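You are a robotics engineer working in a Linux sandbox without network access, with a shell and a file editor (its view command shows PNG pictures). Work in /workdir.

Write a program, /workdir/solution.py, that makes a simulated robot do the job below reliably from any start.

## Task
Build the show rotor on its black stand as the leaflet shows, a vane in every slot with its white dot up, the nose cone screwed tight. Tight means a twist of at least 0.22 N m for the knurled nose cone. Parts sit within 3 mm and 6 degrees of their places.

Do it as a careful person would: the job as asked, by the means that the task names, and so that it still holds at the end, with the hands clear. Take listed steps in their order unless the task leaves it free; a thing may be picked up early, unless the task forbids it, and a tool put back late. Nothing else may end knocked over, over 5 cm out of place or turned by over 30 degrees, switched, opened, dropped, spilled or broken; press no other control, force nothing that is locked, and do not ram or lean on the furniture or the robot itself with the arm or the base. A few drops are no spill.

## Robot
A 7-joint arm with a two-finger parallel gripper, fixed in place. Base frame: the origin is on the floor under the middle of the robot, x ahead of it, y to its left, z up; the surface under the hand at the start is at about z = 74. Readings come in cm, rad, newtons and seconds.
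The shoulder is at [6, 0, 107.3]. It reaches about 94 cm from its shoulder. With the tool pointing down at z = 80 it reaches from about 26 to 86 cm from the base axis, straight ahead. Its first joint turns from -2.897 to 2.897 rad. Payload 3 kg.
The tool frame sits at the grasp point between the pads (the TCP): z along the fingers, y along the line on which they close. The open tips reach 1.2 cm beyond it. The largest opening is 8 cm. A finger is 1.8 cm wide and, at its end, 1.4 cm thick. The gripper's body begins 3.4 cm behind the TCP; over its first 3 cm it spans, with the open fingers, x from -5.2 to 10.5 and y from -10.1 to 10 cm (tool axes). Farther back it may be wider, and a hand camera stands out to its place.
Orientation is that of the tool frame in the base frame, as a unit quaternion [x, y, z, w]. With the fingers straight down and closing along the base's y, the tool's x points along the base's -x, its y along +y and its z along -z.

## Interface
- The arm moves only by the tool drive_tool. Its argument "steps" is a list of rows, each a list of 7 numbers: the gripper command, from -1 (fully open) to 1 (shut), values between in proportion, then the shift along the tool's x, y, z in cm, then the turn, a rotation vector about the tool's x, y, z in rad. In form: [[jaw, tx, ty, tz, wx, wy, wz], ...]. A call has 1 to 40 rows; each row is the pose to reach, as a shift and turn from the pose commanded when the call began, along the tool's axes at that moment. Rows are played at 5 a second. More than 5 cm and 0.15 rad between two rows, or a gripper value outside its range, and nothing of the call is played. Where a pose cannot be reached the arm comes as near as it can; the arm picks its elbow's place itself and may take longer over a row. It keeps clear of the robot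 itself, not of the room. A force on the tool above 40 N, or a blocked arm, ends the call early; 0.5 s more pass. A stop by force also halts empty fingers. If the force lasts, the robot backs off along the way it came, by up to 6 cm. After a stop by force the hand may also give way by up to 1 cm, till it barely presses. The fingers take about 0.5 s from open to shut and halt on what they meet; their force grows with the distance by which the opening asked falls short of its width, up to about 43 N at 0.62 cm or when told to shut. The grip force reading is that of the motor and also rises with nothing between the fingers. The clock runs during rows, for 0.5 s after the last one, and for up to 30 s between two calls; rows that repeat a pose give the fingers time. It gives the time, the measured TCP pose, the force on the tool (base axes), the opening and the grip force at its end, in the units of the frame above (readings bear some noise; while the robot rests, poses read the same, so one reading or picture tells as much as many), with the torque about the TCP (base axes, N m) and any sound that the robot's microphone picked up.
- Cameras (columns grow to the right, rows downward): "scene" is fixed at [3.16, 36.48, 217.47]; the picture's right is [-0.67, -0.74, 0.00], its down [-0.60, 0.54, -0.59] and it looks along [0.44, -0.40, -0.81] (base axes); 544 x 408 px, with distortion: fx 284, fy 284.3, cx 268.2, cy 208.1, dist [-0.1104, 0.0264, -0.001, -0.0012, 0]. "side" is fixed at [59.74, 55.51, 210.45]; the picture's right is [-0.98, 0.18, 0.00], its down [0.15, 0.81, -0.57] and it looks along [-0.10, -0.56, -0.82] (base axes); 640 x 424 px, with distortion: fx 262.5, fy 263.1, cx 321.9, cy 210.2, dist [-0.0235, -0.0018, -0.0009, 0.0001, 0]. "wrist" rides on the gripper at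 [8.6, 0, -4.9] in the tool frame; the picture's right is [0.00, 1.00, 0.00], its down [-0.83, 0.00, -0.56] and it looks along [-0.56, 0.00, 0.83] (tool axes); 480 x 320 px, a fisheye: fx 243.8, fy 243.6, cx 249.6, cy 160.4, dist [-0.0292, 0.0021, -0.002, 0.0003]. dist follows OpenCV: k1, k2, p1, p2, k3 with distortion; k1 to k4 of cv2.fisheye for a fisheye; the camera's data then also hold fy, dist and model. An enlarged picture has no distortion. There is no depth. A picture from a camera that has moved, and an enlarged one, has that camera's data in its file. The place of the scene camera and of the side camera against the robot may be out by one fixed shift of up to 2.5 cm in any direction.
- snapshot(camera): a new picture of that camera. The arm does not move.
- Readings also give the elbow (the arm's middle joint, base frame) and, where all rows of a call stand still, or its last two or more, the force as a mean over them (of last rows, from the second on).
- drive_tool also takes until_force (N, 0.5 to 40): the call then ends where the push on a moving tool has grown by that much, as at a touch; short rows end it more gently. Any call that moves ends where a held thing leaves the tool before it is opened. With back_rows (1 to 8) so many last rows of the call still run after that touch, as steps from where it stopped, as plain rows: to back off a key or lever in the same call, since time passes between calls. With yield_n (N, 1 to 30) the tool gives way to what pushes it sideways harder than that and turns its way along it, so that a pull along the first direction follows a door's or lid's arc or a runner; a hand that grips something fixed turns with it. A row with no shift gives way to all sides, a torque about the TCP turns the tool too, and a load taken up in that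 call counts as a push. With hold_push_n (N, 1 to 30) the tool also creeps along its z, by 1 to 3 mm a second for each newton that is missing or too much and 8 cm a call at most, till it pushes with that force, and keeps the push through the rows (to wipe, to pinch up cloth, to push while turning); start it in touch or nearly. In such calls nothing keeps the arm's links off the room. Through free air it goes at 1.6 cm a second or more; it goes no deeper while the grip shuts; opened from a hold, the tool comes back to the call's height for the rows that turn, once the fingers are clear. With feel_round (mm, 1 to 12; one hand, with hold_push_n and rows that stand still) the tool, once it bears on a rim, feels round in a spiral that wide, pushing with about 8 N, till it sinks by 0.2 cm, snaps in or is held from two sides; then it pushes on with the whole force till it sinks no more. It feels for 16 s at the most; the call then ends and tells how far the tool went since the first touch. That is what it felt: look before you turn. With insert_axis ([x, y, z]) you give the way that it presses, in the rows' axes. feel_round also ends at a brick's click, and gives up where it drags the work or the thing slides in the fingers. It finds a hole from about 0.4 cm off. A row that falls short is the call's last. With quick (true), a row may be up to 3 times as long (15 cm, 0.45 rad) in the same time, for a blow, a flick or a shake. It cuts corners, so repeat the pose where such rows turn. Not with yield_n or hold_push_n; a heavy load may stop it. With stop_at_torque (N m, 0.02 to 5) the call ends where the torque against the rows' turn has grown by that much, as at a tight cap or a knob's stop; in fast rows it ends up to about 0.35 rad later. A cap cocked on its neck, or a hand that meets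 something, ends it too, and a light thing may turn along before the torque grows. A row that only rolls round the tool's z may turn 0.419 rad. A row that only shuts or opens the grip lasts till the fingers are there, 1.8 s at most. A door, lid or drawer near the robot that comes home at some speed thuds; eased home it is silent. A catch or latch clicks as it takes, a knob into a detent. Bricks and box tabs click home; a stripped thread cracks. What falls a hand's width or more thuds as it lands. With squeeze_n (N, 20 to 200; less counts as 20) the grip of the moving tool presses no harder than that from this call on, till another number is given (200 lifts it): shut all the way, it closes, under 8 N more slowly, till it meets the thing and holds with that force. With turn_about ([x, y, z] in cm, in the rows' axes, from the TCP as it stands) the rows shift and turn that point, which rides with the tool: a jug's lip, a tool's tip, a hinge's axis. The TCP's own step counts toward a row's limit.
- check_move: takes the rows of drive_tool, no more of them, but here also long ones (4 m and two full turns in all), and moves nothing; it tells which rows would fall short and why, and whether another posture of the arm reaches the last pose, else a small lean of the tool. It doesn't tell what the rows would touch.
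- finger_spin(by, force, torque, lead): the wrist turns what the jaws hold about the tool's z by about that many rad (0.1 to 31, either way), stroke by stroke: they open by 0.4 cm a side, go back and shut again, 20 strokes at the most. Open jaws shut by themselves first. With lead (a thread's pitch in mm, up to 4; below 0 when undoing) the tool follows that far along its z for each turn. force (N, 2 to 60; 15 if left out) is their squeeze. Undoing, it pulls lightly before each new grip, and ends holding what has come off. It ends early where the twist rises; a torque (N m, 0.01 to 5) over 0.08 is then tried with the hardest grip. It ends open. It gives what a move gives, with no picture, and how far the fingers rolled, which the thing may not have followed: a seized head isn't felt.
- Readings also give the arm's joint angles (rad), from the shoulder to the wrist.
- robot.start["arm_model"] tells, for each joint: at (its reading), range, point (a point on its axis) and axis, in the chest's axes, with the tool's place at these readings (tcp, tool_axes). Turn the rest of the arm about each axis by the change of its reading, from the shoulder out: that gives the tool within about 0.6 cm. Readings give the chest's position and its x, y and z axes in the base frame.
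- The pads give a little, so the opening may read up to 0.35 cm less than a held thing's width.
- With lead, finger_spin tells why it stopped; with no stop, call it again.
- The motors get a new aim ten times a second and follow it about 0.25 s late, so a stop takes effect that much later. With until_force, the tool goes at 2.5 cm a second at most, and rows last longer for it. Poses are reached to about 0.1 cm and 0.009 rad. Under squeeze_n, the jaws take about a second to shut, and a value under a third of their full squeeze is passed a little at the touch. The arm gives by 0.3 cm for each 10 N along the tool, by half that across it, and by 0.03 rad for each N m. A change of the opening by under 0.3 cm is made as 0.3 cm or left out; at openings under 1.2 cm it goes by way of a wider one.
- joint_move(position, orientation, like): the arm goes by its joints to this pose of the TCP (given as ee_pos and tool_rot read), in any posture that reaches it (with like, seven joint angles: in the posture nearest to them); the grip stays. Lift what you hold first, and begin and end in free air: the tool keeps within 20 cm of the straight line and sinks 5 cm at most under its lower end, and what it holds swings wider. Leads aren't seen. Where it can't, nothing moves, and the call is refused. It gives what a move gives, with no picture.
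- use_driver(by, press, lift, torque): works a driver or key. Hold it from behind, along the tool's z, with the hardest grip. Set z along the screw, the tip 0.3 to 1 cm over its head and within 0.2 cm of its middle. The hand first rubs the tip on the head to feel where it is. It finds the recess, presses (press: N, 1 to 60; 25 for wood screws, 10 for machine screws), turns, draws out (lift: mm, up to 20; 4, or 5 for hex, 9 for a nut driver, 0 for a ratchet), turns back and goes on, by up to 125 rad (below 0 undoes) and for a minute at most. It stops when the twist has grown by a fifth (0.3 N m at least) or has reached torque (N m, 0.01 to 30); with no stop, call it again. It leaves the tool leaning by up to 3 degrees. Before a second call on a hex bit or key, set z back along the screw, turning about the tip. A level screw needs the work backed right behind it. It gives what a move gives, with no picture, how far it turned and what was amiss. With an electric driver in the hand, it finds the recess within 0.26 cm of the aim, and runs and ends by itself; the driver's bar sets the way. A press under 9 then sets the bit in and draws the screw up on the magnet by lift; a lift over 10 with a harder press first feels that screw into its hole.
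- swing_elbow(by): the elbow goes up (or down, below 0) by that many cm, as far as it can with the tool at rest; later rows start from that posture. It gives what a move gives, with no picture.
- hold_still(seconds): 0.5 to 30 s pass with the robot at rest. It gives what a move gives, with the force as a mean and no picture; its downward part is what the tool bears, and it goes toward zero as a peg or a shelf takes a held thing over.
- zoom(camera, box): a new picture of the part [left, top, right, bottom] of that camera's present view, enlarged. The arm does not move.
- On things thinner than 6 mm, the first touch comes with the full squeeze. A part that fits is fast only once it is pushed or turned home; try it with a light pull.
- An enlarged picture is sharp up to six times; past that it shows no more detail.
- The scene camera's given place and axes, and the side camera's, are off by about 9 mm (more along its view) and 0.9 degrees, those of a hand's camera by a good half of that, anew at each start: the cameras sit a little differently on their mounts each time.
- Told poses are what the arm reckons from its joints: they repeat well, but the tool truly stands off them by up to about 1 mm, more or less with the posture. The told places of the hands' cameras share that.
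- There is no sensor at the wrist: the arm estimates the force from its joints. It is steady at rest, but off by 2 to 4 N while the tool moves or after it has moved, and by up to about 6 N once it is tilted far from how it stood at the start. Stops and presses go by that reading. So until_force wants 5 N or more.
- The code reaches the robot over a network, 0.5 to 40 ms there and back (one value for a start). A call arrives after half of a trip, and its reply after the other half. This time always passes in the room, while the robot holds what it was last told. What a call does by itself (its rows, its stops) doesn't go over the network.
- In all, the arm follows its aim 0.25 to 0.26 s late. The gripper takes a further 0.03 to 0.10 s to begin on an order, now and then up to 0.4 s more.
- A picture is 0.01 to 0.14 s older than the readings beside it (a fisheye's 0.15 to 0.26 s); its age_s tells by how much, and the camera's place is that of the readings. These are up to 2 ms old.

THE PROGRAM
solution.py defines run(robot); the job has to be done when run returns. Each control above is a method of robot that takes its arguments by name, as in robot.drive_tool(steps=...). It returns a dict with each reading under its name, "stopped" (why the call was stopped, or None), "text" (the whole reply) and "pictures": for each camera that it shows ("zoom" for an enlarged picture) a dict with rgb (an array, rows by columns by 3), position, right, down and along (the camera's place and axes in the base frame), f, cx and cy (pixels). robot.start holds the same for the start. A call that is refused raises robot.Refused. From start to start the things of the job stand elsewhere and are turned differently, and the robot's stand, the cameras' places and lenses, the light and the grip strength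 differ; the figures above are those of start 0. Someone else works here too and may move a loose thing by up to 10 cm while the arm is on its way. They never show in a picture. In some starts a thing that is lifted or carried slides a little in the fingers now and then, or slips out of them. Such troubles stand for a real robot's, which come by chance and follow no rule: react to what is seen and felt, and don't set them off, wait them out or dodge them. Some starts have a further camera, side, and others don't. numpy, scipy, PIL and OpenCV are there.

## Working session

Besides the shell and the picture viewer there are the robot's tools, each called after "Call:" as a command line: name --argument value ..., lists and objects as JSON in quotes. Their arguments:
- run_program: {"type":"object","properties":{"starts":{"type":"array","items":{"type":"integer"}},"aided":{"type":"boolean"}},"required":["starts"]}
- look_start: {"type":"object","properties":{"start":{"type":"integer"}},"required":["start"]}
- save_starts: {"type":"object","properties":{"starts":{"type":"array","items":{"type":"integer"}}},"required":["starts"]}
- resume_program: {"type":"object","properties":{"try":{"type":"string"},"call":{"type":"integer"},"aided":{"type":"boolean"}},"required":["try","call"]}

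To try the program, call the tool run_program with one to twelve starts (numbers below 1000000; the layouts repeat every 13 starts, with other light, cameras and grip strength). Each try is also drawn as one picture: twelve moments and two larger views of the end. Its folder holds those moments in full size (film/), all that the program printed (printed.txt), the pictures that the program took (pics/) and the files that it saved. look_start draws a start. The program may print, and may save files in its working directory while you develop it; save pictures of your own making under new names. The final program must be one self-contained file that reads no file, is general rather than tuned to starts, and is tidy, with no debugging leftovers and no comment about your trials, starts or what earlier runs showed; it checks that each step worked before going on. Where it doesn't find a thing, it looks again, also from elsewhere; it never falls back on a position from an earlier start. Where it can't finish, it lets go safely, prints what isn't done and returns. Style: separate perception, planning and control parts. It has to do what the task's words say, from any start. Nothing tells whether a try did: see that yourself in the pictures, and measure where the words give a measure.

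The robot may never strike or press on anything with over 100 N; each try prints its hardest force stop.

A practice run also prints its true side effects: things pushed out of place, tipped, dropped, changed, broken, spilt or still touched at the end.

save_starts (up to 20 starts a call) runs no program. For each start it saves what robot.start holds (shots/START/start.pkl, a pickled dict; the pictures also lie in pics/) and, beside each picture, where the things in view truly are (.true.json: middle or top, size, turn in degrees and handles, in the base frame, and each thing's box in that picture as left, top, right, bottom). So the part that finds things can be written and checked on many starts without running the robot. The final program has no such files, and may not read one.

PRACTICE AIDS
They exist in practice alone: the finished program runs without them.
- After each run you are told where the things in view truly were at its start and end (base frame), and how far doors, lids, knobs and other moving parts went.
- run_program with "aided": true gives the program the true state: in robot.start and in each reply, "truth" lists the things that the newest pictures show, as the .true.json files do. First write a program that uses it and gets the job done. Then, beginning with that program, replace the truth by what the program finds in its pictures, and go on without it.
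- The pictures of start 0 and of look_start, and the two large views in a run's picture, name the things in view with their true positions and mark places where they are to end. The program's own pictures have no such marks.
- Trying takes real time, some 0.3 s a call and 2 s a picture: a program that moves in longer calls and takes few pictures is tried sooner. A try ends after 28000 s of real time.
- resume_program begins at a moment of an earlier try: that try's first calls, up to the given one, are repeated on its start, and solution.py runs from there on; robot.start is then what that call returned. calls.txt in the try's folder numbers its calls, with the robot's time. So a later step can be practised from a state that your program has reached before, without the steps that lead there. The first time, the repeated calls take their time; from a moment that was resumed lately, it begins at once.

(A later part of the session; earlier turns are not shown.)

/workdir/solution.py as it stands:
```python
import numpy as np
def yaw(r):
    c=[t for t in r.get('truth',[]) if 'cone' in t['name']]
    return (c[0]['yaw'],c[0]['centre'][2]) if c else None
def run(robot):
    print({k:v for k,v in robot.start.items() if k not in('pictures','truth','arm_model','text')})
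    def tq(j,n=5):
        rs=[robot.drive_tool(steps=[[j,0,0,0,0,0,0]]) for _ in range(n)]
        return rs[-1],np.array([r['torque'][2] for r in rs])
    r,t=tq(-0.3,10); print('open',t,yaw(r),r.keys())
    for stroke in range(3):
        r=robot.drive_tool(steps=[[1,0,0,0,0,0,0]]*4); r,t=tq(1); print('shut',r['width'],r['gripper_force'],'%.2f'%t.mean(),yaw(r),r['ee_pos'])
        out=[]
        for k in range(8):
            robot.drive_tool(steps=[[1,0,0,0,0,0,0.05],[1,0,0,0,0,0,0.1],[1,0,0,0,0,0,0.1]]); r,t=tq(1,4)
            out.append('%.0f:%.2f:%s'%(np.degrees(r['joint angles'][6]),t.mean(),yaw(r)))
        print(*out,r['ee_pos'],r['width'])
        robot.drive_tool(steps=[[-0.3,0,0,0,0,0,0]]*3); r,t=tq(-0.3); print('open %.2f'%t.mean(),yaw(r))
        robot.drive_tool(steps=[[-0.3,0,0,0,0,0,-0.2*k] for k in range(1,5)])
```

```bash
cd /workdir && ls && wc -l src/*.py && cat build.sh && cat src/p7_job.py
```

```text
build.sh
dev
lib.py
pics
runs
shots
solution.py
src
start0
v.png
v2.png
  113 src/p1_geometry.py
  197 src/p2_shapes.py
  271 src/p3_vision.py
  349 src/p4_finding.py
  361 src/p5_planning.py
   87 src/p6_control.py
  388 src/p7_job.py
 1766 total
#!/bin/sh
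# build.sh [dev tail ...] : solution.py = src/p*.py + tails ; lib.py = the same without tails
cd /workdir && cat src/p*.py > lib.py && cat lib.py "$@" > solution.py
# ======================================================================================================
# The job
# ======================================================================================================


NAMES = {DISC: "disc", VANE: "vane", PLATE: "locking plate", CONE: "nose cone"}
TWIST, THREAD_LEAD = 0.42, 1.25
SURVEYS = [(44, 46, (-30, 0, 30)), (32, 40, (-42, -14, 14, 42)), (56, 38, (-36, -12, 12, 36))]


class Job:
    def __init__(self, robot):
        self.arm, self.kinematics = Arm(robot), Kinematics(robot.start)
        self.lens, self.scene = Lens(robot.start["pictures"]["wrist"]), Scene()
        self.held, self.grip = None, None
        self.failed_grasps = []

    @property
    def missing(self):
        return ORDER[max(len(self.scene.rotor) - 1, 0):]

    def bearing(self, point):
        return heading(point - self.kinematics.shoulder)

    def space(self, without=None):
        return Space(self.scene.besides(without), self.scene.table)

    # ---- Moving and looking

    def travel(self, goal, joints=None):
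        """Goes through free air to a pose, after rising out of any tight place."""
        arm, space = self.arm, self.space(self.held)
        boxes = padded_hand(arm.width, moved(self.grip, self.held.shape.cloud) if self.held else None)
        for _ in range(3):
            if space.room([arm.tool], boxes, 0.5) < 0.3:
                arm.withdraw(shift(3 * Z) @ arm.aim)
        if joints is None:
            (joints,), (cost,) = self.kinematics.postures(goal[None])
            if np.isinf(cost):
                raise Setback("a pose is out of reach")
        route = plan_route(self.kinematics, space, arm.joints, joints, boxes)
        if route is None:
            raise Setback("no free way")
        for posture in route[:-1]:
            self.swing(posture)
        self.swing(joints, goal)

    def swing(self, joints, goal=None, halvings=2):
        """Goes to a posture, in shorter legs if the robot refuses."""
        try:
            self.arm.expect(self.arm.swing(self.kinematics.forward(joints[None])[0][0] if goal is None else goal, joints))
        except self.arm.robot.Refused as refusal:
            if not halvings:
                raise Setback(f"a move was refused ({refusal})") from refusal
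            self.swing((self.arm.joints + joints) / 2, None, halvings - 1)
            self.swing(joints, goal, halvings - 1)

    def picture(self, box):
        return View(self.arm.enlarge(box), self.lens, self.arm.tool[:3, 3], self.arm.width)

    def look(self, target, radius):
        return self.picture(self.lens.box(self.arm.tool, target, radius))

    def overview(self, bearing, aside, out=44, height=46):
        """Wide pictures from high above."""
        place = self.scene.on_table(self.kinematics.shoulder) + out * level(bearing) + aside * level(bearing + np.pi / 2)
        self.travel(shift(place + height * Z) @ fingers_down(bearing + np.pi, -0.05))
        lefts = [(aside < 0) * 105 + 90] if abs(aside) > 20 else [50, 235]
        return [self.picture([left, 0, left + 215, 215]) for left in lefts]

    def find_stand(self):
        ahead = self.bearing(self.arm.tool[:3, 3])
        for bearing in ahead + np.array([0, 0.9, -0.9, 1.7, -1.7]):
            views = self.overview(bearing, 0)
            stand, support = self.scene.find_round(STAND, views, self.kinematics.shoulder + 55 * level(bearing), 50)
            if support > 0.4:
                self.scene.rotor = [stand]
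                return
        raise Setback("the stand was not found")

    def look_round(self, out, height, asides):
        views = []
        for aside in asides:
            with suppress(Setback):
                views += self.overview(self.bearing(self.scene.stand.middle), aside, out, height)
        if not views:
            raise Setback("the table cannot be overlooked")
        return views

    def calibrate(self):
        stand, views = self.scene.stand, []
        target, inward = point_of(stand.pose, 4 * Z), self.bearing(stand.middle) + np.pi
        for turn, pitch, distance, aside in [(0, 0.0, 26, 0.45), (0, 0.5, 22, -0.45), (-1.5, 0.5, 30, 0.4),
                                             (-1.5, 0.1, 22, -0.1), (1.3, 0.4, 22, 0.1), (1.3, 0.0, 28, -0.4)]:
            with suppress(Setback):
                self.travel(viewpoint(self.lens, target, distance, inward + turn, pitch, aside))
                views.append(self.look(target, 7))
        if len(views) < 4:
            raise Setback("the stand cannot be seen from enough sides")
        stand.pose, support = calibrate(self.lens, views, stand.pose)
        if support < 0.55:
            raise Setback("the stand's pose is unclear")
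        self.scene.table = stand.pose[2, 3]

    def get_bearings(self):
        self.scene = Scene()
        self.find_stand()
        views = self.look_round(*SURVEYS[0])
        self.lens.balance(views)
        self.scene.find_furniture(views)
        self.calibrate()
        self.survey(views)

    def survey(self, views=(), first=0):
        """Finds the furniture and the loose parts, from further places while some parts are not seen."""
        surveys = [SURVEYS[(first + k) % len(SURVEYS)] for k in range(len(SURVEYS))]
        views = list(views) or self.look_round(*surveys[0])
        self.scene.find_furniture(views)
        self.scene.find_parts(views, self.missing)
        for places in surveys[1:]:
            if len(self.scene.loose) < len(self.missing):
                views += self.look_round(*places)
                self.scene.find_parts(views, self.missing)

    # ---- Taking and leaving parts

    def inspect(self, thing):
        """Measures a loose thing, and those close to it, from where the hand is."""
        if not self.scene.inspect(thing, self.look(thing.middle, thing.shape.radius + 0.8)):
            self.scene.doubts.append(thing.middle)
            raise Setback(f"the {NAMES[thing.shape]} is not where it was")
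        for other in self.scene.near(thing, 5):
            if other in self.scene.loose and not other.measured and self.lens.covers(self.arm.tool, other.middle):
                self.scene.inspect(other, self.look(other.middle, other.shape.radius + 0.8))

    def plan_grasp(self, thing, seats=None, like=None):
        return plan_grasp(self.kinematics, self.space(thing), thing, seats, self.failed_grasps, like)

    def approach(self, thing, seats):
        """Brings the open hand over a loose thing; gives the grasp that suits it as seen from there."""
        plan = self.plan_grasp(thing, seats)
        for _ in range(4):
            if plan is None:
                raise Setback(f"there is no way to take the {NAMES[thing.shape]}")
            self.arm.jaws(plan.width)
            self.travel(plan.hover, plan.joints)
            self.inspect(thing)
            plan = self.plan_grasp(thing, seats, self.arm.tool)
            if plan and apart(plan.tool, self.arm.tool)[1] < 0.45 and self.kinematics.follow([plan.tool], self.arm.joints)[1]:
                return plan
        raise Setback(f"the {NAMES[thing.shape]}'s pose is unclear")

    def pick(self, thing, seats=None):
        """Takes a loose thing and measures how it lies in the fingers."""
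        arm, plan = self.arm, self.approach(thing, seats)
        self.failed_grasps.append(plan.tool)
        if abs(plan.width - arm.width) > 0.3:
            arm.jaws(plan.width)
        arm.reach(plan.hover, plan.tool @ shift(-3 * Z))
        if not arm.line(plan.tool, step=0.6, until_force=9):
            arm.withdraw(plan.hover)
            raise Setback("the fingers met something")
        arm.jaws(0)
        grip = inverse(arm.tool) @ thing.pose
        self.held, self.grip = thing, squared(thing.shape, grip)
        arm.withdraw(shift(HOVER * Z) @ arm.aim)
        self.check_grip([self.grip, grip])
        self.failed_grasps.pop()

    def check_grip(self, guesses=None, radius=None):
        """Measures the held part afresh; gives the view."""
        shape = self.held.shape
        if not self.arm.gripping:
            raise Setback(f"the fingers hold no {NAMES[shape]}")
        view = self.look(point_of(self.arm.tool @ self.grip, shape.middle), radius or shape.radius + 0.5)
        self.held.pose = view.tool @ self.grip
        found = measure_held(shape, view, view.tool @ np.array(guesses or [self.grip]), self.scene.near(self.held, 6))
        if found is None:
            raise Setback(f"the {NAMES[shape]} is not in the fingers as it should be")
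        self.held.pose, self.grip = found, inverse(view.tool) @ found
        return view

    def let_go(self):
        arm = self.arm
        self.held.pose = arm.tool @ self.grip
        arm.jaws(released(arm.width))
        self.held = None
        arm.withdraw(arm.aim @ shift(-HOVER * Z))

    def set_down(self):
        """Puts the held part on a free spot."""
        thing, space = self.held, self.space(self.held)
        spot = free_spot(self.kinematics, self.scene, space)
        for _ in range(2):
            planned = self.grip
            plan = plan_rest(self.kinematics, space, thing.shape, self.grip, spot, self.arm.width)
            if plan is None:
                raise Setback(f"there is no way to set the {NAMES[thing.shape]} down")
            self.travel(plan.hover, plan.joints)
            with suppress(Setback):
                self.check_grip()
            if not self.has_slid(planned):
                break
        self.arm.line(shift(0.02 * Z) @ plan.tool, step=0.5, until_force=7)
        self.let_go()

    def has_slid(self, grip):
        return np.greater(apart(grip @ shift(self.held.shape.middle), self.grip @ shift(self.held.shape.middle)), (0.3, 0.1)).any()

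    def make_room(self):
        """Sets aside the parts that the growing rotor would keep the hand from."""
        scene, rotor = self.scene, finished(self.scene.rotor)
        space = Space(rotor + scene.furniture, scene.table)
        hemmed_in = [thing for thing in scene.loose if thing.shape is not DISC and self.from_stand(thing) < 20
                     and not at_ease(plan_grasp(self.kinematics, space, thing), thing)]
        while hemmed_in:
            thing = self.choose(hemmed_in[::-1])
            self.pick(thing)
            self.set_down()
            hemmed_in = [other for other in hemmed_in if other is not thing]

    def from_stand(self, thing):
        return np.linalg.norm((thing.middle - self.scene.stand.middle)[:2])

    def choose(self, things):
        """The first of these things that can be taken, or else a loose thing that is in their way."""
        neighbours = [other for thing in things for other in self.scene.near(thing, 10) if other in self.scene.loose]
        for thing in dict.fromkeys(things + neighbours):
            if self.plan_grasp(thing):
                return thing
        raise Setback("no part can be taken")

    # ---- Mounting

    def fetch(self, shape, seats):
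        """Takes a part of this shape, by way of the table if need be, and plans how it goes on a seat."""
        things = sorted((thing for thing in self.scene.loose if thing.shape is shape), key=self.from_stand)
        if not things:
            raise Setback(f"the {NAMES[shape]} was not found")
        for _ in range(6):
            thing = self.choose(things)
            self.pick(thing, seats if thing.shape is shape else None)
            if thing.shape is shape:
                things = [thing]
                if self.plan_seat(seats):
                    return
            self.set_down()
        raise Setback(f"the {NAMES[shape]} cannot be taken the right way")

    def plan_seat(self, seats):
        shape = self.held.shape
        return fit_to_mount(shape, self.grip) and plan_seat(self.kinematics, self.space(self.held), shape, self.grip,
                                                           seats, self.arm.width)

    def carry(self, seats):
        """Carries the held part to above one of the seats; gives that seat."""
        for _ in range(3):
            planned, plan = self.grip, self.plan_seat(seats)
            if not plan:
                break
            self.travel(plan.hover, plan.joints)
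            self.check_grip()
            if not self.has_slid(planned):
                return plan.tool @ planned
        raise Setback(f"the {NAMES[self.held.shape]} has turned in the fingers")

    def line_up(self, seat):
        """Brings the held part to just above a seat, by what the camera sees of it and of the rotor. Gives the
        tool's pose for that, and the seat as seen."""
        arm, thing, rotor = self.arm, self.held, self.scene.rotor
        base, above = rotor[0 if thing.shape is DISC else 1], shift(CLEAR[thing.shape] * Z)
        on_base, seen = inverse(base.pose) @ seat, base.pose
        goal = shift(0.4 * Z) @ above @ seat @ inverse(self.grip)
        for _ in range(5):
            arm.line(goal, step=1.0, until_force=10)
            view = self.check_grip(radius=5.0)
            seen, _ = fit(base.shape, [view], seen, ON_STAND, FINE, [other for other in rotor if other is not base] + [thing])
            wanted = above @ seen @ on_base
            goal = wanted @ inverse(thing.pose) @ arm.aim
            gap = difference(wanted, thing.pose)
            if np.linalg.norm(gap[:2]) < 0.12 and abs(gap[2]) < 0.7 and np.linalg.norm(gap[3:]) < 0.03:
                return goal, seen @ on_base
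            if not fit_to_mount(thing.shape, self.grip):
                break
            goal = shift(0.2 * Z) @ goal
        raise Setback(f"the {NAMES[thing.shape]} does not line up")

    def lower(self, seats):
        """Lowers the held part onto a seat; gives that seat."""
        arm, thing = self.arm, self.held
        for _ in range(3):
            goal, seat = self.line_up(self.carry(seats))
            arm.line(goal, shift(-(CLEAR[thing.shape] + 0.1) * Z) @ goal, step=0.4, until_force=10)
            self.check_grip(radius=5.0)
            if thing.pose[2, 3] - seat[2, 3] < (1.05 if thing.shape is CONE else 0.25):
                return seat
            arm.withdraw(shift(2 * Z) @ goal, step=1.0)
            self.check_grip()
        raise Setback(f"the {NAMES[thing.shape]} does not go on")

    def tighten(self, seat):
        """Screws the cone on until the twist has reached its mark twice running, the second time with the
        fingers set low on the knurl."""
        arm, stops, self.held = self.arm, 0, None
        for _ in range(8):
            stops = stops + 1 if arm.screw(3 if stops else 31, TWIST, THREAD_LEAD) else 0
            if stops == 2:
                return
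            if stops and arm.tool[2, 3] > seat[2, 3] + 1.9:
                arm.line(shift((seat[2, 3] + 1.7 - arm.tool[2, 3]) * Z) @ arm.aim, step=0.4, until_force=9)
        raise Setback("the nose cone does not get tight")

    def seated(self, shape, seats, others):
        """The part as it sits on one of the seats, seen from where the hand is; None if none sits there."""
        view = self.look(point_of(seats[0], shape.middle), shape.radius + 1.5)
        found = sits_on(seats[0], shape, view, others)
        return None if found is None else Thing(shape, found if shape is DISC else seats[0])

    def mount(self):
        """Mounts the next part."""
        scene, shape, seats = self.scene, self.missing[0], seats_on(self.scene.rotor)
        self.fetch(shape, seats)
        thing, seat = self.held, self.lower(seats)
        if shape is CONE:
            self.tighten(seat)
            self.arm.withdraw(shift(HOVER * Z) @ self.arm.aim)
        else:
            self.let_go()
        mounted = self.seated(shape, [seat], scene.rotor)
        if mounted is None:
            raise Setback(f"the {NAMES[shape]} does not sit in its place")
        scene.loose.remove(thing)
        scene.rotor.append(mounted)

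    # ---- The whole job

    def free_hand(self):
        """Sets down what is still in the fingers, and opens them."""
        if self.held:
            self.arm.jaws(0)
            if self.arm.gripping:
                with suppress(Setback):
                    self.check_grip()
                self.set_down()
        self.held = None
        self.arm.jaws(max(self.arm.width, 2.0))

    def look_at_rotor(self, turn):
        target = point_of(self.scene.stand.pose, 8 * Z)
        self.travel(viewpoint(self.lens, target, 21, self.bearing(target) + np.pi + turn, 0.35))

    def take_stock(self, attempt):
        """Finds out afresh where the parts are, and whether the next one has come to sit on the rotor."""
        self.free_hand()
        if self.missing[0] in (VANE, PLATE):
            self.look_at_rotor((0, -1.2, 1.2)[attempt % 3])
            mounted = self.seated(self.missing[0], seats_on(self.scene.rotor), self.scene.rotor)
            self.scene.rotor += [mounted] if mounted else []
        self.survey(first=(attempt - 1) // 2)

    def persist(self, step, tries=10):
        for attempt in range(tries):
            try:
                if attempt and step != self.get_bearings:
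                    self.take_stock(attempt)
                return step()
            except Setback as setback:
                print(f"Setback: {setback}.")
        raise Setback("the same step failed again and again")

    def build(self):
        self.persist(self.get_bearings, 3)
        with suppress(Setback):
            self.persist(self.make_room, 5)
        while self.missing:
            self.persist(self.mount)


def run(robot):
    job = Job(robot)
    try:
        job.build()
        print("The rotor is built.")
    except Setback as setback:
        print(f"Gave up: {setback}. Not mounted: {', '.join(NAMES[shape] for shape in job.missing)}.")
    with suppress(Setback):
        job.free_hand()
        job.arm.withdraw(shift(8 * Z) @ job.arm.aim)
```

```bash
cd /workdir && cat src/p6_control.py && cat src/p5_planning.py
```

```text
# ======================================================================================================
# Control
# ======================================================================================================


class Setback(Exception):
    """A step did not go as planned."""


class Arm:
    """The robot's calls in terms of poses. `tool` is the pose as read, `aim` the pose as commanded."""

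    def __init__(self, robot):
        self.robot = robot
        self.jaw = -1.0
        self._read(robot.start)
        self.aim = self.tool

    def _read(self, reply):
        self.reply = reply
        self.tool = pose(Rotation.from_quat(reply["tool_rot"]).as_matrix(), reply["ee_pos"])
        self.joints = np.array(reply["joint angles"])
        self.width = reply["width"]
        self.force = np.array(reply["force"])

    @property
    def gripping(self):
        return self.jaw == 1 and self.width > 0.12

    def _settle(self, goal):
        """Whether the last call ended at its goal; if not, the aim is taken from the readings."""
        distance, angle = apart(goal, self.tool)
        arrived = not self.reply["stopped"] and distance < 0.35 and angle < 0.03
        self.aim = goal if arrived else self.tool
        return arrived

    def _rows(self, goals, step):
        rows, last = [], np.zeros(6)
        for goal in goals:
            twist = difference(inverse(self.aim) @ goal, np.eye(4))
            change = twist - last
            count = int(max(np.linalg.norm(change[:3]) / step, np.linalg.norm(change[3:]) / min(0.14, step / 8))) + 1
            rows += [[self.jaw, *(last + change * k / count).tolist()] for k in range(1, count + 1)]
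            last = twist
        return rows

    def line(self, *goals, step=4.0, **options):
        """Goes straight through the poses, by at most `step` a row, and rests at the last."""
        rows = self._rows(goals, step)
        while len(rows) > 38:
            step *= 1.2
            rows = self._rows(goals, step)
        self._read(self.robot.drive_tool(steps=rows + rows[-1:], **options))
        return self._settle(goals[-1])

    def swing(self, goal, joints):
        """Goes by the joints to a pose, in the posture nearest to the given one."""
        self._read(self.robot.joint_move(position=goal[:3, 3].tolist(), like=joints.tolist(),
                                         orientation=Rotation.from_matrix(goal[:3, :3]).as_quat().tolist()))
        return self._settle(goal)

    def expect(self, arrived):
        if not arrived:
            raise Setback(f"the arm did not arrive ({(self.reply['stopped'] or 'it fell short').split(';')[0]})")

    def reach(self, *goals, step=4.0):
        """Goes straight through the poses, all the way."""
        self.expect(self.line(*goals, step=step))

    def withdraw(self, goal, step=2.0):
        """Goes straight towards a pose, as far as the joints allow."""
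        self.expect(self.line(goal, step=step) or not self.reply["stopped"])

    def jaws(self, width, **options):
        self.jaw = float(np.clip(1 - 2 * width / OPEN, -1, 1))
        self._read(self.robot.drive_tool(steps=[[self.jaw, 0, 0, 0, 0, 0, 0]] * 3, **options))

    def screw(self, angle, torque, lead):
        """Turns what the jaws hold, following its thread, and opens them; tells whether it got that tight."""
        self._read(self.robot.finger_spin(by=angle, force=25, torque=torque, lead=lead))
        self.aim, self.jaw = self.tool, 1 - 2 * self.width / OPEN
        return "rose to the torque" in (self.reply["stopped"] or "")

    def enlarge(self, box):
        return self.robot.zoom(camera="wrist", box=box)["pictures"]["zoom"]


# ======================================================================================================
# Planning
# ======================================================================================================

ORDER = [DISC] + [VANE] * SLOTS + [PLATE, CONE]
OPEN = 8.0
STRETCHED_ELBOW = 0.55
ELBOW_SWINGS = (0, 0.45, -0.45, 0.85, -0.85)
HOVER = 7.0
CLEAR = {DISC: 6.0, VANE: 2.15, PLATE: 3.2, CONE: 1.15}
DETOUR = 4.0


class Kinematics:
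    """The arm's geometry from the start readings; every method works on batches of postures."""

    def __init__(self, start):
        model = start["arm_model"]
        chest = pose(np.array(start["chest axes"]).T, start["chest position"])
        self.zero = np.array(model["at"])
        self.low, self.high = np.array(model["range"]).T
        self.points = moved(chest, model["point"])
        self.axes = unit(np.array(model["axis"]) @ chest[:3, :3].T)
        self.tool = chest @ pose(np.array(model["tool_axes"]).T, model["tcp"])
        self.shoulder = self.points[0]

    def forward(self, q):
        """Tool poses, and the points and axes of the joints."""
        total = np.tile(np.eye(4), (len(q), 1, 1))
        points, axes = np.empty((2, len(q), 7, 3))
        for j in range(7):
            points[:, j] = total[:, :3, :3] @ self.points[j] + total[:, :3, 3]
            axes[:, j] = total[:, :3, :3] @ self.axes[j]
            turn = rotation(np.outer(q[:, j] - self.zero[j], self.axes[j]))
            total = total @ pose(turn, self.points[j] - turn @ self.points[j])
        return total @ self.tool, points, axes

    def solve(self, goals, q, rounds=25):
        """Postures for tool poses, found from q with the elbow swung as it is there, and which reach their pose."""
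        q = np.array(np.broadcast_to(q, (len(goals), 7)))
        todo, reached = np.arange(len(q)), np.zeros(len(q), bool)
        for _ in range(rounds):
            tool, points, axes = self.forward(q[todo])
            error = difference(goals[todo], tool) / [30, 30, 30, 1, 1, 1]
            jacobian = np.concatenate([np.cross(axes, tool[:, None, :3, 3] - points) / 30, axes], axis=2)
            jacobian[:, 2] = 0
            gram = jacobian.transpose(0, 2, 1) @ jacobian + 1e-3 * np.eye(6)
            step = (jacobian @ np.linalg.solve(gram, error[..., None]))[..., 0]
            q[todo] += step / np.maximum(1, np.abs(step).max(axis=1, keepdims=True) / 0.4)
            q[:, 3] = np.maximum(q[:, 3], STRETCHED_ELBOW)
            reached[todo] = np.abs(error).max(axis=1) < 1e-3
            todo = np.flatnonzero(~reached)
            if not len(todo):
                break
        return q, reached

    def leeway(self, q):
        return np.minimum(q - self.low, self.high - q).min(axis=-1)

    def follow(self, goals, q):
        """Postures for tool poses close to that of q, and whether the arm gets to all of them."""
        postures, reached = self.solve(np.asarray(goals), q)
        return postures, reached.all() and self.leeway(postures).min() > 0.04 and np.abs(postures - q).max() < 1.3

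    def raised(self, q, height):
        """The postures changed so that the tool is at least about this high, as far as the joints allow."""
        tools = self.forward(q)[0]
        rise = height - tools[:, 2, 3]
        higher = self.solve(shift(np.outer(rise, Z)) @ tools, q)[0]
        return np.where(rise[:, None] > 1, np.clip(higher, self.low + 0.08, self.high - 0.08), q)

    def postures(self, tools):
        """Elbow-up postures for tool poses, and how awkward each is (infinite where out of reach)."""
        index, swing = spread(np.arange(len(tools)), ELBOW_SWINGS)
        bearing = heading(tools[index, :3, 3] - self.shoulder)
        q = np.tile([0, 0.4, 0, 1.9, 0, 0.6, 0], (len(index), 1))
        q[:, 0], q[:, 2], q[:, 6] = bearing - swing, swing, np.pi + bearing - heading(tools[index, :3, 0])
        q, reached = self.solve(tools[index], q)
        q[:, 6] = (q[:, 6] - self.low[6]) % (2 * np.pi) + self.low[6]
        leeway = self.leeway(q)
        cost = 0.4 * np.abs(swing) + 2 * np.maximum(0, [0.35 - leeway, 0.9 - q[:, 3], 0.25 - np.abs(q[:, 5])]).sum(axis=0)
        cost = np.where(reached & (leeway > 0.12) & (np.abs(q[:, 4]) < 1.7), cost, np.inf).reshape(len(tools), -1)
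        return q.reshape(len(tools), -1, 7)[np.arange(len(tools)), cost.argmin(axis=1)], cost.min(axis=1)


class Space:
    """The room that the hand has among some things, above the table."""

    def __init__(self, things, table):
        points = np.vstack([moved(thing.pose, thing.shape.surface(0.8 if thing.shape is LEAFLET else 0.25))
                            for thing in things] + [np.zeros((1, 3))])
        self.table, self.points = table, np.ascontiguousarray(points[np.argsort(points[:, 2])].T, np.float32)
        self.tall = cKDTree(np.vstack([points[points[:, 2] > table + 11], np.zeros(3)]))

    def room(self, tools, boxes, most=2.0):
        """The least distance, up to `most`, between things or table and boxes that ride with the tool."""
        def gaps(points, low, high):
            return np.maximum(low[:, None] - points, points - high[:, None]).max(axis=0)

        boxes, least = boxes.astype(np.float32), most
        for tool in np.asarray(tools, np.float32):
            lowest = tool[2, 3] + (boxes * tool[2, :3]).min(axis=1).sum(axis=1).min()
            near = tool[:3, :3].T @ (self.points[:, np.searchsorted(self.points[2], lowest - most):] - tool[:3, 3:])
            near = near.compress(gaps(near, boxes.min(axis=(0, 1)), boxes.max(axis=(0, 1))) < most, axis=1)
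            least = min(least, 2.5 * (lowest - self.table), *(gaps(near, *box).min(initial=most) for box in boxes))
        return float(least)

    def forearm_clear(self, points):
        """Whether the forearm stays off the tall things, for the joints' points of some postures."""
        return self.tall.query(np.linspace(points[:, 3], points[:, 5], 6))[0].min() > 8


def padded_hand(width, load=None):
    """The hand's boxes, those of its body with a margin, and one round the points of what it holds."""
    boxes = hand_boxes(width)
    boxes[2 * len(FINGER_BOXES):] += [[-0.25], [0.25]]
    return boxes if load is None else np.concatenate([boxes, [[load.min(axis=0), load.max(axis=0)]]])


def released(width):
    """The opening at which the jaws are clear of what they held."""
    return float(np.clip(width + 1.2, 1.7, OPEN))


def viewpoint(lens, target, distance, yaw, pitch, aside=0.0):
    """The tool pose that shows the target at this distance, `aside` rad to the right of the picture's middle."""
    tool = fingers_down(yaw, pitch)
    return shift(target - point_of(tool @ lens.mount, distance * unit((np.tan(aside), 0, 1)))) @ tool


def plan_route(kinematics, space, start, goal, boxes):
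    """The postures to swing through from one posture to another: up, across as low as is free, and down."""
    def room(first, last):
        tools, points, _ = kinematics.forward(np.linspace(first, last, 4 + int(10 * np.abs(last - first).max())))
        return space.room(tools, boxes) if space.forearm_clear(points) else -np.inf

    ends = np.array([start, goal])
    allowed = [min(0.3, space.room([tool], boxes) - 0.15) for tool in kinematics.forward(ends)[0]]
    for needed in (1.2, 0.4):
        for height in space.table + np.array([0, 13, 17, 23, 32, 42]):
            first, last = kinematics.raised(ends, height)
            if room(first, last) > needed and room(start, first) > allowed[0] and room(last, goal) > allowed[1]:
                legs = 1 + int(np.abs(last - first)[:2].max() / 1.2)
                stops = np.vstack([start, np.linspace(first, last, legs + 1), goal])
                return stops[1:][np.abs(np.diff(stops, axis=0)).max(axis=1) > 1e-3]
    return None


@dataclass
class Plan:
    """A pose for the tool, the pose from which it comes with the arm's posture there, and the jaws' opening."""
    tool: np.ndarray
    hover: np.ndarray
    joints: np.ndarray
    width: float
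    cost: float


def cheapest(kinematics, hovers, costs, assess):
    """The best plan among some whose hover poses are given. `assess(index, joints)` gives one of the plans with
    its further cost, or None; it is only asked about those that are in reach and can still win."""
    best = None
    for chunk in np.array_split(np.argsort(costs, kind="stable"), 1 + len(costs) // 60):
        if best and costs[chunk[0]] >= best.cost:
            break
        postures, awkward = kinematics.postures(hovers[chunk])
        for k in np.argsort(costs[chunk] + awkward):
            cost = costs[chunk[k]] + awkward[k]
            plan = assess(chunk[k], postures[k]) if cost < (best.cost if best else np.inf) else None
            if plan:
                plan.cost += cost
                best = plan if not best or plan.cost < best.cost else best
    return best


def tightness(room):
    """The cost of working with little room round the hand."""
    return np.interp(room, [0.12, 0.25, 0.5], [5, 1, 0]) if room > 0.12 else np.inf


def tip_drop(tools):
    """How far the fingertips reach below the tool's point when they are nearly shut."""
    return np.abs(tools[..., 2, :3]) @ (0.9, 1.6, 1.2)


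def hub_grasps(thing, table):
    """Tool poses that take a round part across its hub, and their costs."""
    yaw, pitch = spread(np.radians(np.arange(0, 360, 15)), np.radians([0, 12, -12, 24, 35, 45]))
    tools = fingers_down(yaw, pitch)
    above = {DISC: DISC_TOP, PLATE: 0.37, CONE: 0}[thing.shape] + 0.25 + tip_drop(tools)
    tools[:, :3, 3] = moved(thing.pose, np.outer(above, Z))
    return tools, 4 * np.abs(pitch), np.zeros(len(tools), bool)


def vane_grasps(vane, table):
    """Tool poses that take a vane by its blade, by its platform or lengthwise, their costs, and which of them
    are on the blade."""
    lean = lean_of(vane.pose)
    lying = 0.8 < lean < np.pi - 0.8
    rows = [(side, along, skew) for side in (np.pi, 0) for along in ((0.9,) if lying else (2.75, 4.0, 1.42))
            for skew in np.radians([0, 15, -15, 30, -30])]
    rows += [(side, VANE_LENGTH / 2, skew) for side in (np.pi / 2, -np.pi / 2) for skew in np.radians([0, 12, -12])]
    row, pitch, roll, raised = spread(np.arange(len(rows)), np.radians([12, 0, 24, 36, 48, -12, -24]),
                                      np.radians([0, 15, -15]), [0, 0.45])
    side, along, skew = np.array(rows)[row].T
    tools = fingers_down(heading(vane.pose[:3, 0]) + side + skew, pitch) @ spin(X, roll)
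    places = moved(vane.pose, np.outer(along, X) + Z * VANE_HEIGHT / 2)
    places[:, 2] = np.maximum(table, places[:, 2] - 1.2) + 0.25 + raised + tip_drop(tools)
    tools[:, :3, 3] = places
    lengthwise, on_blade = along == VANE_LENGTH / 2, (along == 2.75) | (along == 4.0)
    costs = 3 * np.abs(skew) * (1 + lengthwise) + 4 * np.abs(roll) + 2 * raised + 0.6 * (along == 4.0)
    if lean < 0.8:
        direct = on_blade & (side == np.pi) & (pitch >= 0) & (pitch < 0.5)
        return tools, costs + np.abs(pitch - 0.2) + 0.6 * (pitch == 0) + DETOUR * ~direct + 0.5 * lengthwise, on_blade
    from_dot_side = -tools[:, :3, 2] @ vane.pose[:3, 2] > 0.3 if lying else True
    turns_up = lengthwise & ((pitch > 0.8) | (pitch < -0.4)) & from_dot_side
    return tools, costs + DETOUR + (DETOUR + np.abs(pitch)) * ~turns_up, on_blade


def pinch(tool, thing, on_blade):
    """The tool centred on what lies between its fingers, and the width of that."""
    points = moved(inverse(tool), thing.cloud)
    if on_blade:
        along = tool[:3, :3].T @ thing.pose[:3, 0]
        root = points[(thing.shape.cloud[:, 0] < 1.61) & (points[:, 2] < 1.4), 0]
        slid = along * max(0, 1.12 + np.max(root * np.sign(along[0]), initial=-9)) / abs(along[0])
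        tool, points = tool @ shift(slid), points - slid
    across = points[(np.abs(points[:, 0]) < 1.0) & (points[:, 2] < 1.3), 1]
    if len(across) < 10:
        return tool, np.inf
    return tool @ shift(Y * (across.max() + across.min()) / 2), np.ptp(across)


def squared(shape, grip):
    """The pose in the tool frame that a part takes when the pads press it flat."""
    if shape is not VANE:
        return grip
    along = inverse(grip)[0, 3]
    faces = grip[:3, :3] @ rotation(X * blade_twist(along + 0.33) * (along > PLATFORM_END + 0.5))
    normal = grip[:3, 0] if abs(grip[1, 0]) > 0.7 else faces[:, 1 + np.abs(faces[1, 1:]).argmax()]
    turn = np.cross(normal * np.sign(normal[1]), Y)
    return pose(rotation(unit(turn) * np.arcsin(np.linalg.norm(turn)))) @ grip


def fit_to_mount(shape, grip):
    """Whether a part that lies so in the fingers can be put in its place under the camera's eye."""
    tool = inverse(grip)
    pitch, roll = np.arcsin(tool[2, :2])
    if tool[2, 2] > -0.8 or pitch < -0.15:
        return False
    if shape is VANE:
        return tool[0, 0] < -0.8 and abs(roll) < 0.3 and 2.4 < tool[0, 3] < 4.8
    return shape is not CONE or (tool[2, 2] < -0.998 and np.linalg.norm(grip[:2, 3]) < 0.2)


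def seats_on(rotor):
    """The poses in which the next part may sit on the parts that are mounted."""
    shape = ORDER[len(rotor) - 1]
    if shape is DISC:
        return rotor[0].pose @ shift(FLANGE_TOP * Z) @ spin(Z, np.array([0, np.pi]))
    if shape is VANE:
        slots = rotor[1].pose @ spin(Z, 2 * np.pi * np.arange(SLOTS) / SLOTS) @ shift((SLOT_RADIUS + 0.035, 0, SLOT_FLOOR))
        return np.array([slot for slot in slots if all(apart(slot, vane.pose)[0] > 1 for vane in rotor[2:])][:1])
    height = SLOT_FLOOR + VANE_HEIGHT + PLATE_TOP * (shape is CONE)
    return rotor[1].pose @ shift(height * Z) @ spin(Z, np.radians(np.arange(0, 360, 15)))


def finished(rotor):
    """The rotor as it will be."""
    rotor = list(rotor)
    for shape in ORDER[len(rotor) - 1:]:
        rotor.append(Thing(shape, seats_on(rotor)[0]))
    return rotor


def plan_seat(kinematics, space, shape, grip, seats, width):
    """The best of the tool poses that put a held part on one of its seats."""
    tools, boxes = seats @ inverse(grip), padded_hand(released(width))
    hovers, inward = shift((CLEAR[shape] + 2.5) * Z) @ tools, heading(kinematics.shoulder - seats[0, :3, 3])

    def assess(k, joints):
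        cost = tightness(space.room([tools[k], shift(2 * Z) @ tools[k]], boxes, 0.5))
        if np.isfinite(cost) and kinematics.follow(tools[[k]], joints)[1]:
            return Plan(tools[k], hovers[k], joints, width, cost)
        return None

    return cheapest(kinematics, hovers, 0.1 * (1 - np.cos(heading(tools[:, :3, 0]) - inward)), assess)


def plan_grasp(kinematics, space, thing, seats=None, failed=(), like=None):
    """The best way to take a thing; one that lets it go straight to one of the seats costs less than DETOUR.
    Tool poses like the failed ones are shunned, and those turned like a given one preferred."""
    tools, costs, on_blade = (vane_grasps if thing.shape is VANE else hub_grasps)(thing, space.table)
    itself, inward = Space([thing], -np.inf), heading(kinematics.shoulder - thing.middle)
    bias = 0.1 * (1 - np.cos(heading(tools[:, :3, 0]) - inward)) + (0 if like is None else apart(tools, like)[1] > 0.45)
    bias += sum(3.0 * (np.array(apart(tools, tool)).T < (1.0, 0.3)).all(axis=1) for tool in failed)

    def assess(k, joints):
        tool, span = pinch(tools[k], thing, on_blade[k])
        way = tool @ shift(np.outer([0, -1.5, -3.5, -HOVER], Z))
        options = []
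        for width in np.clip([span + 1.3, span + 0.7], 1.5, OPEN) if span < OPEN - 0.6 else ():
            if space.room(way[:1], padded_hand(width), 0.2) > 0.12 and itself.room(way[:1], hand_boxes(width), 0.1) > 0.08:
                options.append((tightness(space.room(way, padded_hand(width), 0.5)) + 0.3 * len(options), width))
        cost, width = min(options, default=(np.inf, 0))
        if np.isinf(cost):
            return None
        postures, reached = kinematics.follow([way[-1], tool], joints)
        if not reached or not space.forearm_clear(kinematics.forward(postures)[1]):
            return None
        grip = squared(thing.shape, inverse(tool) @ thing.pose)
        if seats is not None and costs[k] < DETOUR and not (
                fit_to_mount(thing.shape, grip) and plan_seat(kinematics, space, thing.shape, grip, seats, span)):
            cost += DETOUR
        return Plan(tool, way[-1], postures[0], width, cost)

    return cheapest(kinematics, tools @ shift(-HOVER * Z), costs + bias, assess)


def at_ease(plan, thing):
    """Whether a grasp is there, and hardly costlier than it has to be for a thing that lies so."""
    return plan is not None and plan.cost < DETOUR * (1 if lean_of(thing.pose) < 0.8 else 2) * (thing.shape is VANE) + 1.5


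def free_spot(kinematics, scene, space):
    """A clear place on the table beside the stand, in easy reach."""
    spots = Ground(scene.on_table(scene.stand.middle), 27, 1.5).points.reshape(-1, 3)
    from_stand, from_arm = (np.linalg.norm((spots - at)[:, :2], axis=1) for at in (scene.stand.middle, kinematics.shoulder))
    clear = np.minimum(cKDTree(space.points[:2].T).query(spots[:, :2])[0], from_stand - 11)
    merit = np.minimum(clear, 10) - 0.1 * from_stand - 0.5 * np.maximum(0, np.abs(from_arm - 48) - 10)
    return spots[np.where(from_stand < 27, merit, -np.inf).argmax()]


def plan_rest(kinematics, space, shape, grip, spot, width):
    """The best tool pose that sets a held part down at the spot: upright if the grip allows, or tilted so little
    that it rights itself; else on another side, and at worst just as it hangs from the fingers."""
    rolls = [0, 90, -90, 180] if shape is VANE else [0]
    yaws = np.radians(np.arange(0, 360, 20))
    yaw, roll, tilt = spread(yaws, np.radians(rolls), np.radians([0, 7, -7, 14, -14, 21, -21]))
    turns = np.concatenate([spin(Z, yaw) @ spin(X, roll + tilt), fingers_down(yaws) @ pose(grip[:3, :3])])
    tools = resting(shape, shift(spot) @ turns @ shift(-shape.middle), space.table) @ inverse(grip)
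    costs = 4 * np.abs(roll) + 8 * np.abs(tilt) + 0.3 * (1 - np.cos(yaw - heading(spot - kinematics.shoulder)))
    costs, boxes = np.r_[costs, np.full(len(yaws), 20)], padded_hand(released(width))
    hovers, usable = shift(4 * Z) @ tools, np.flatnonzero(tools[:, 2, 2] < -0.55)

    def hard_to_take(k):
        if k >= len(yaw):
            return False
        settled = resting(shape, shift(spot) @ spin(Z, yaw[k]) @ spin(X, roll[k]) @ shift(-shape.middle), space.table)
        again = plan_grasp(kinematics, space, Thing(shape, settled))
        return again is None or again.cost > 1.5 + DETOUR * (roll[k] != 0)

    def assess(index, joints):
        k = usable[index]
        for drop in (0, 0.2, 0.4, 0.8, 1.5):
            tool = shift(drop * Z) @ tools[k]
            if space.room([tool, tool @ shift(-HOVER * Z)], boxes, 0.5) > 0.15 and kinematics.follow([tool], joints)[1]:
                return Plan(tool, hovers[k], joints, width, 2 * drop + 6 * (drop > 0.5) + 2 * hard_to_take(k))
        return None

    return cheapest(kinematics, hovers[usable], costs[usable], assess)
```

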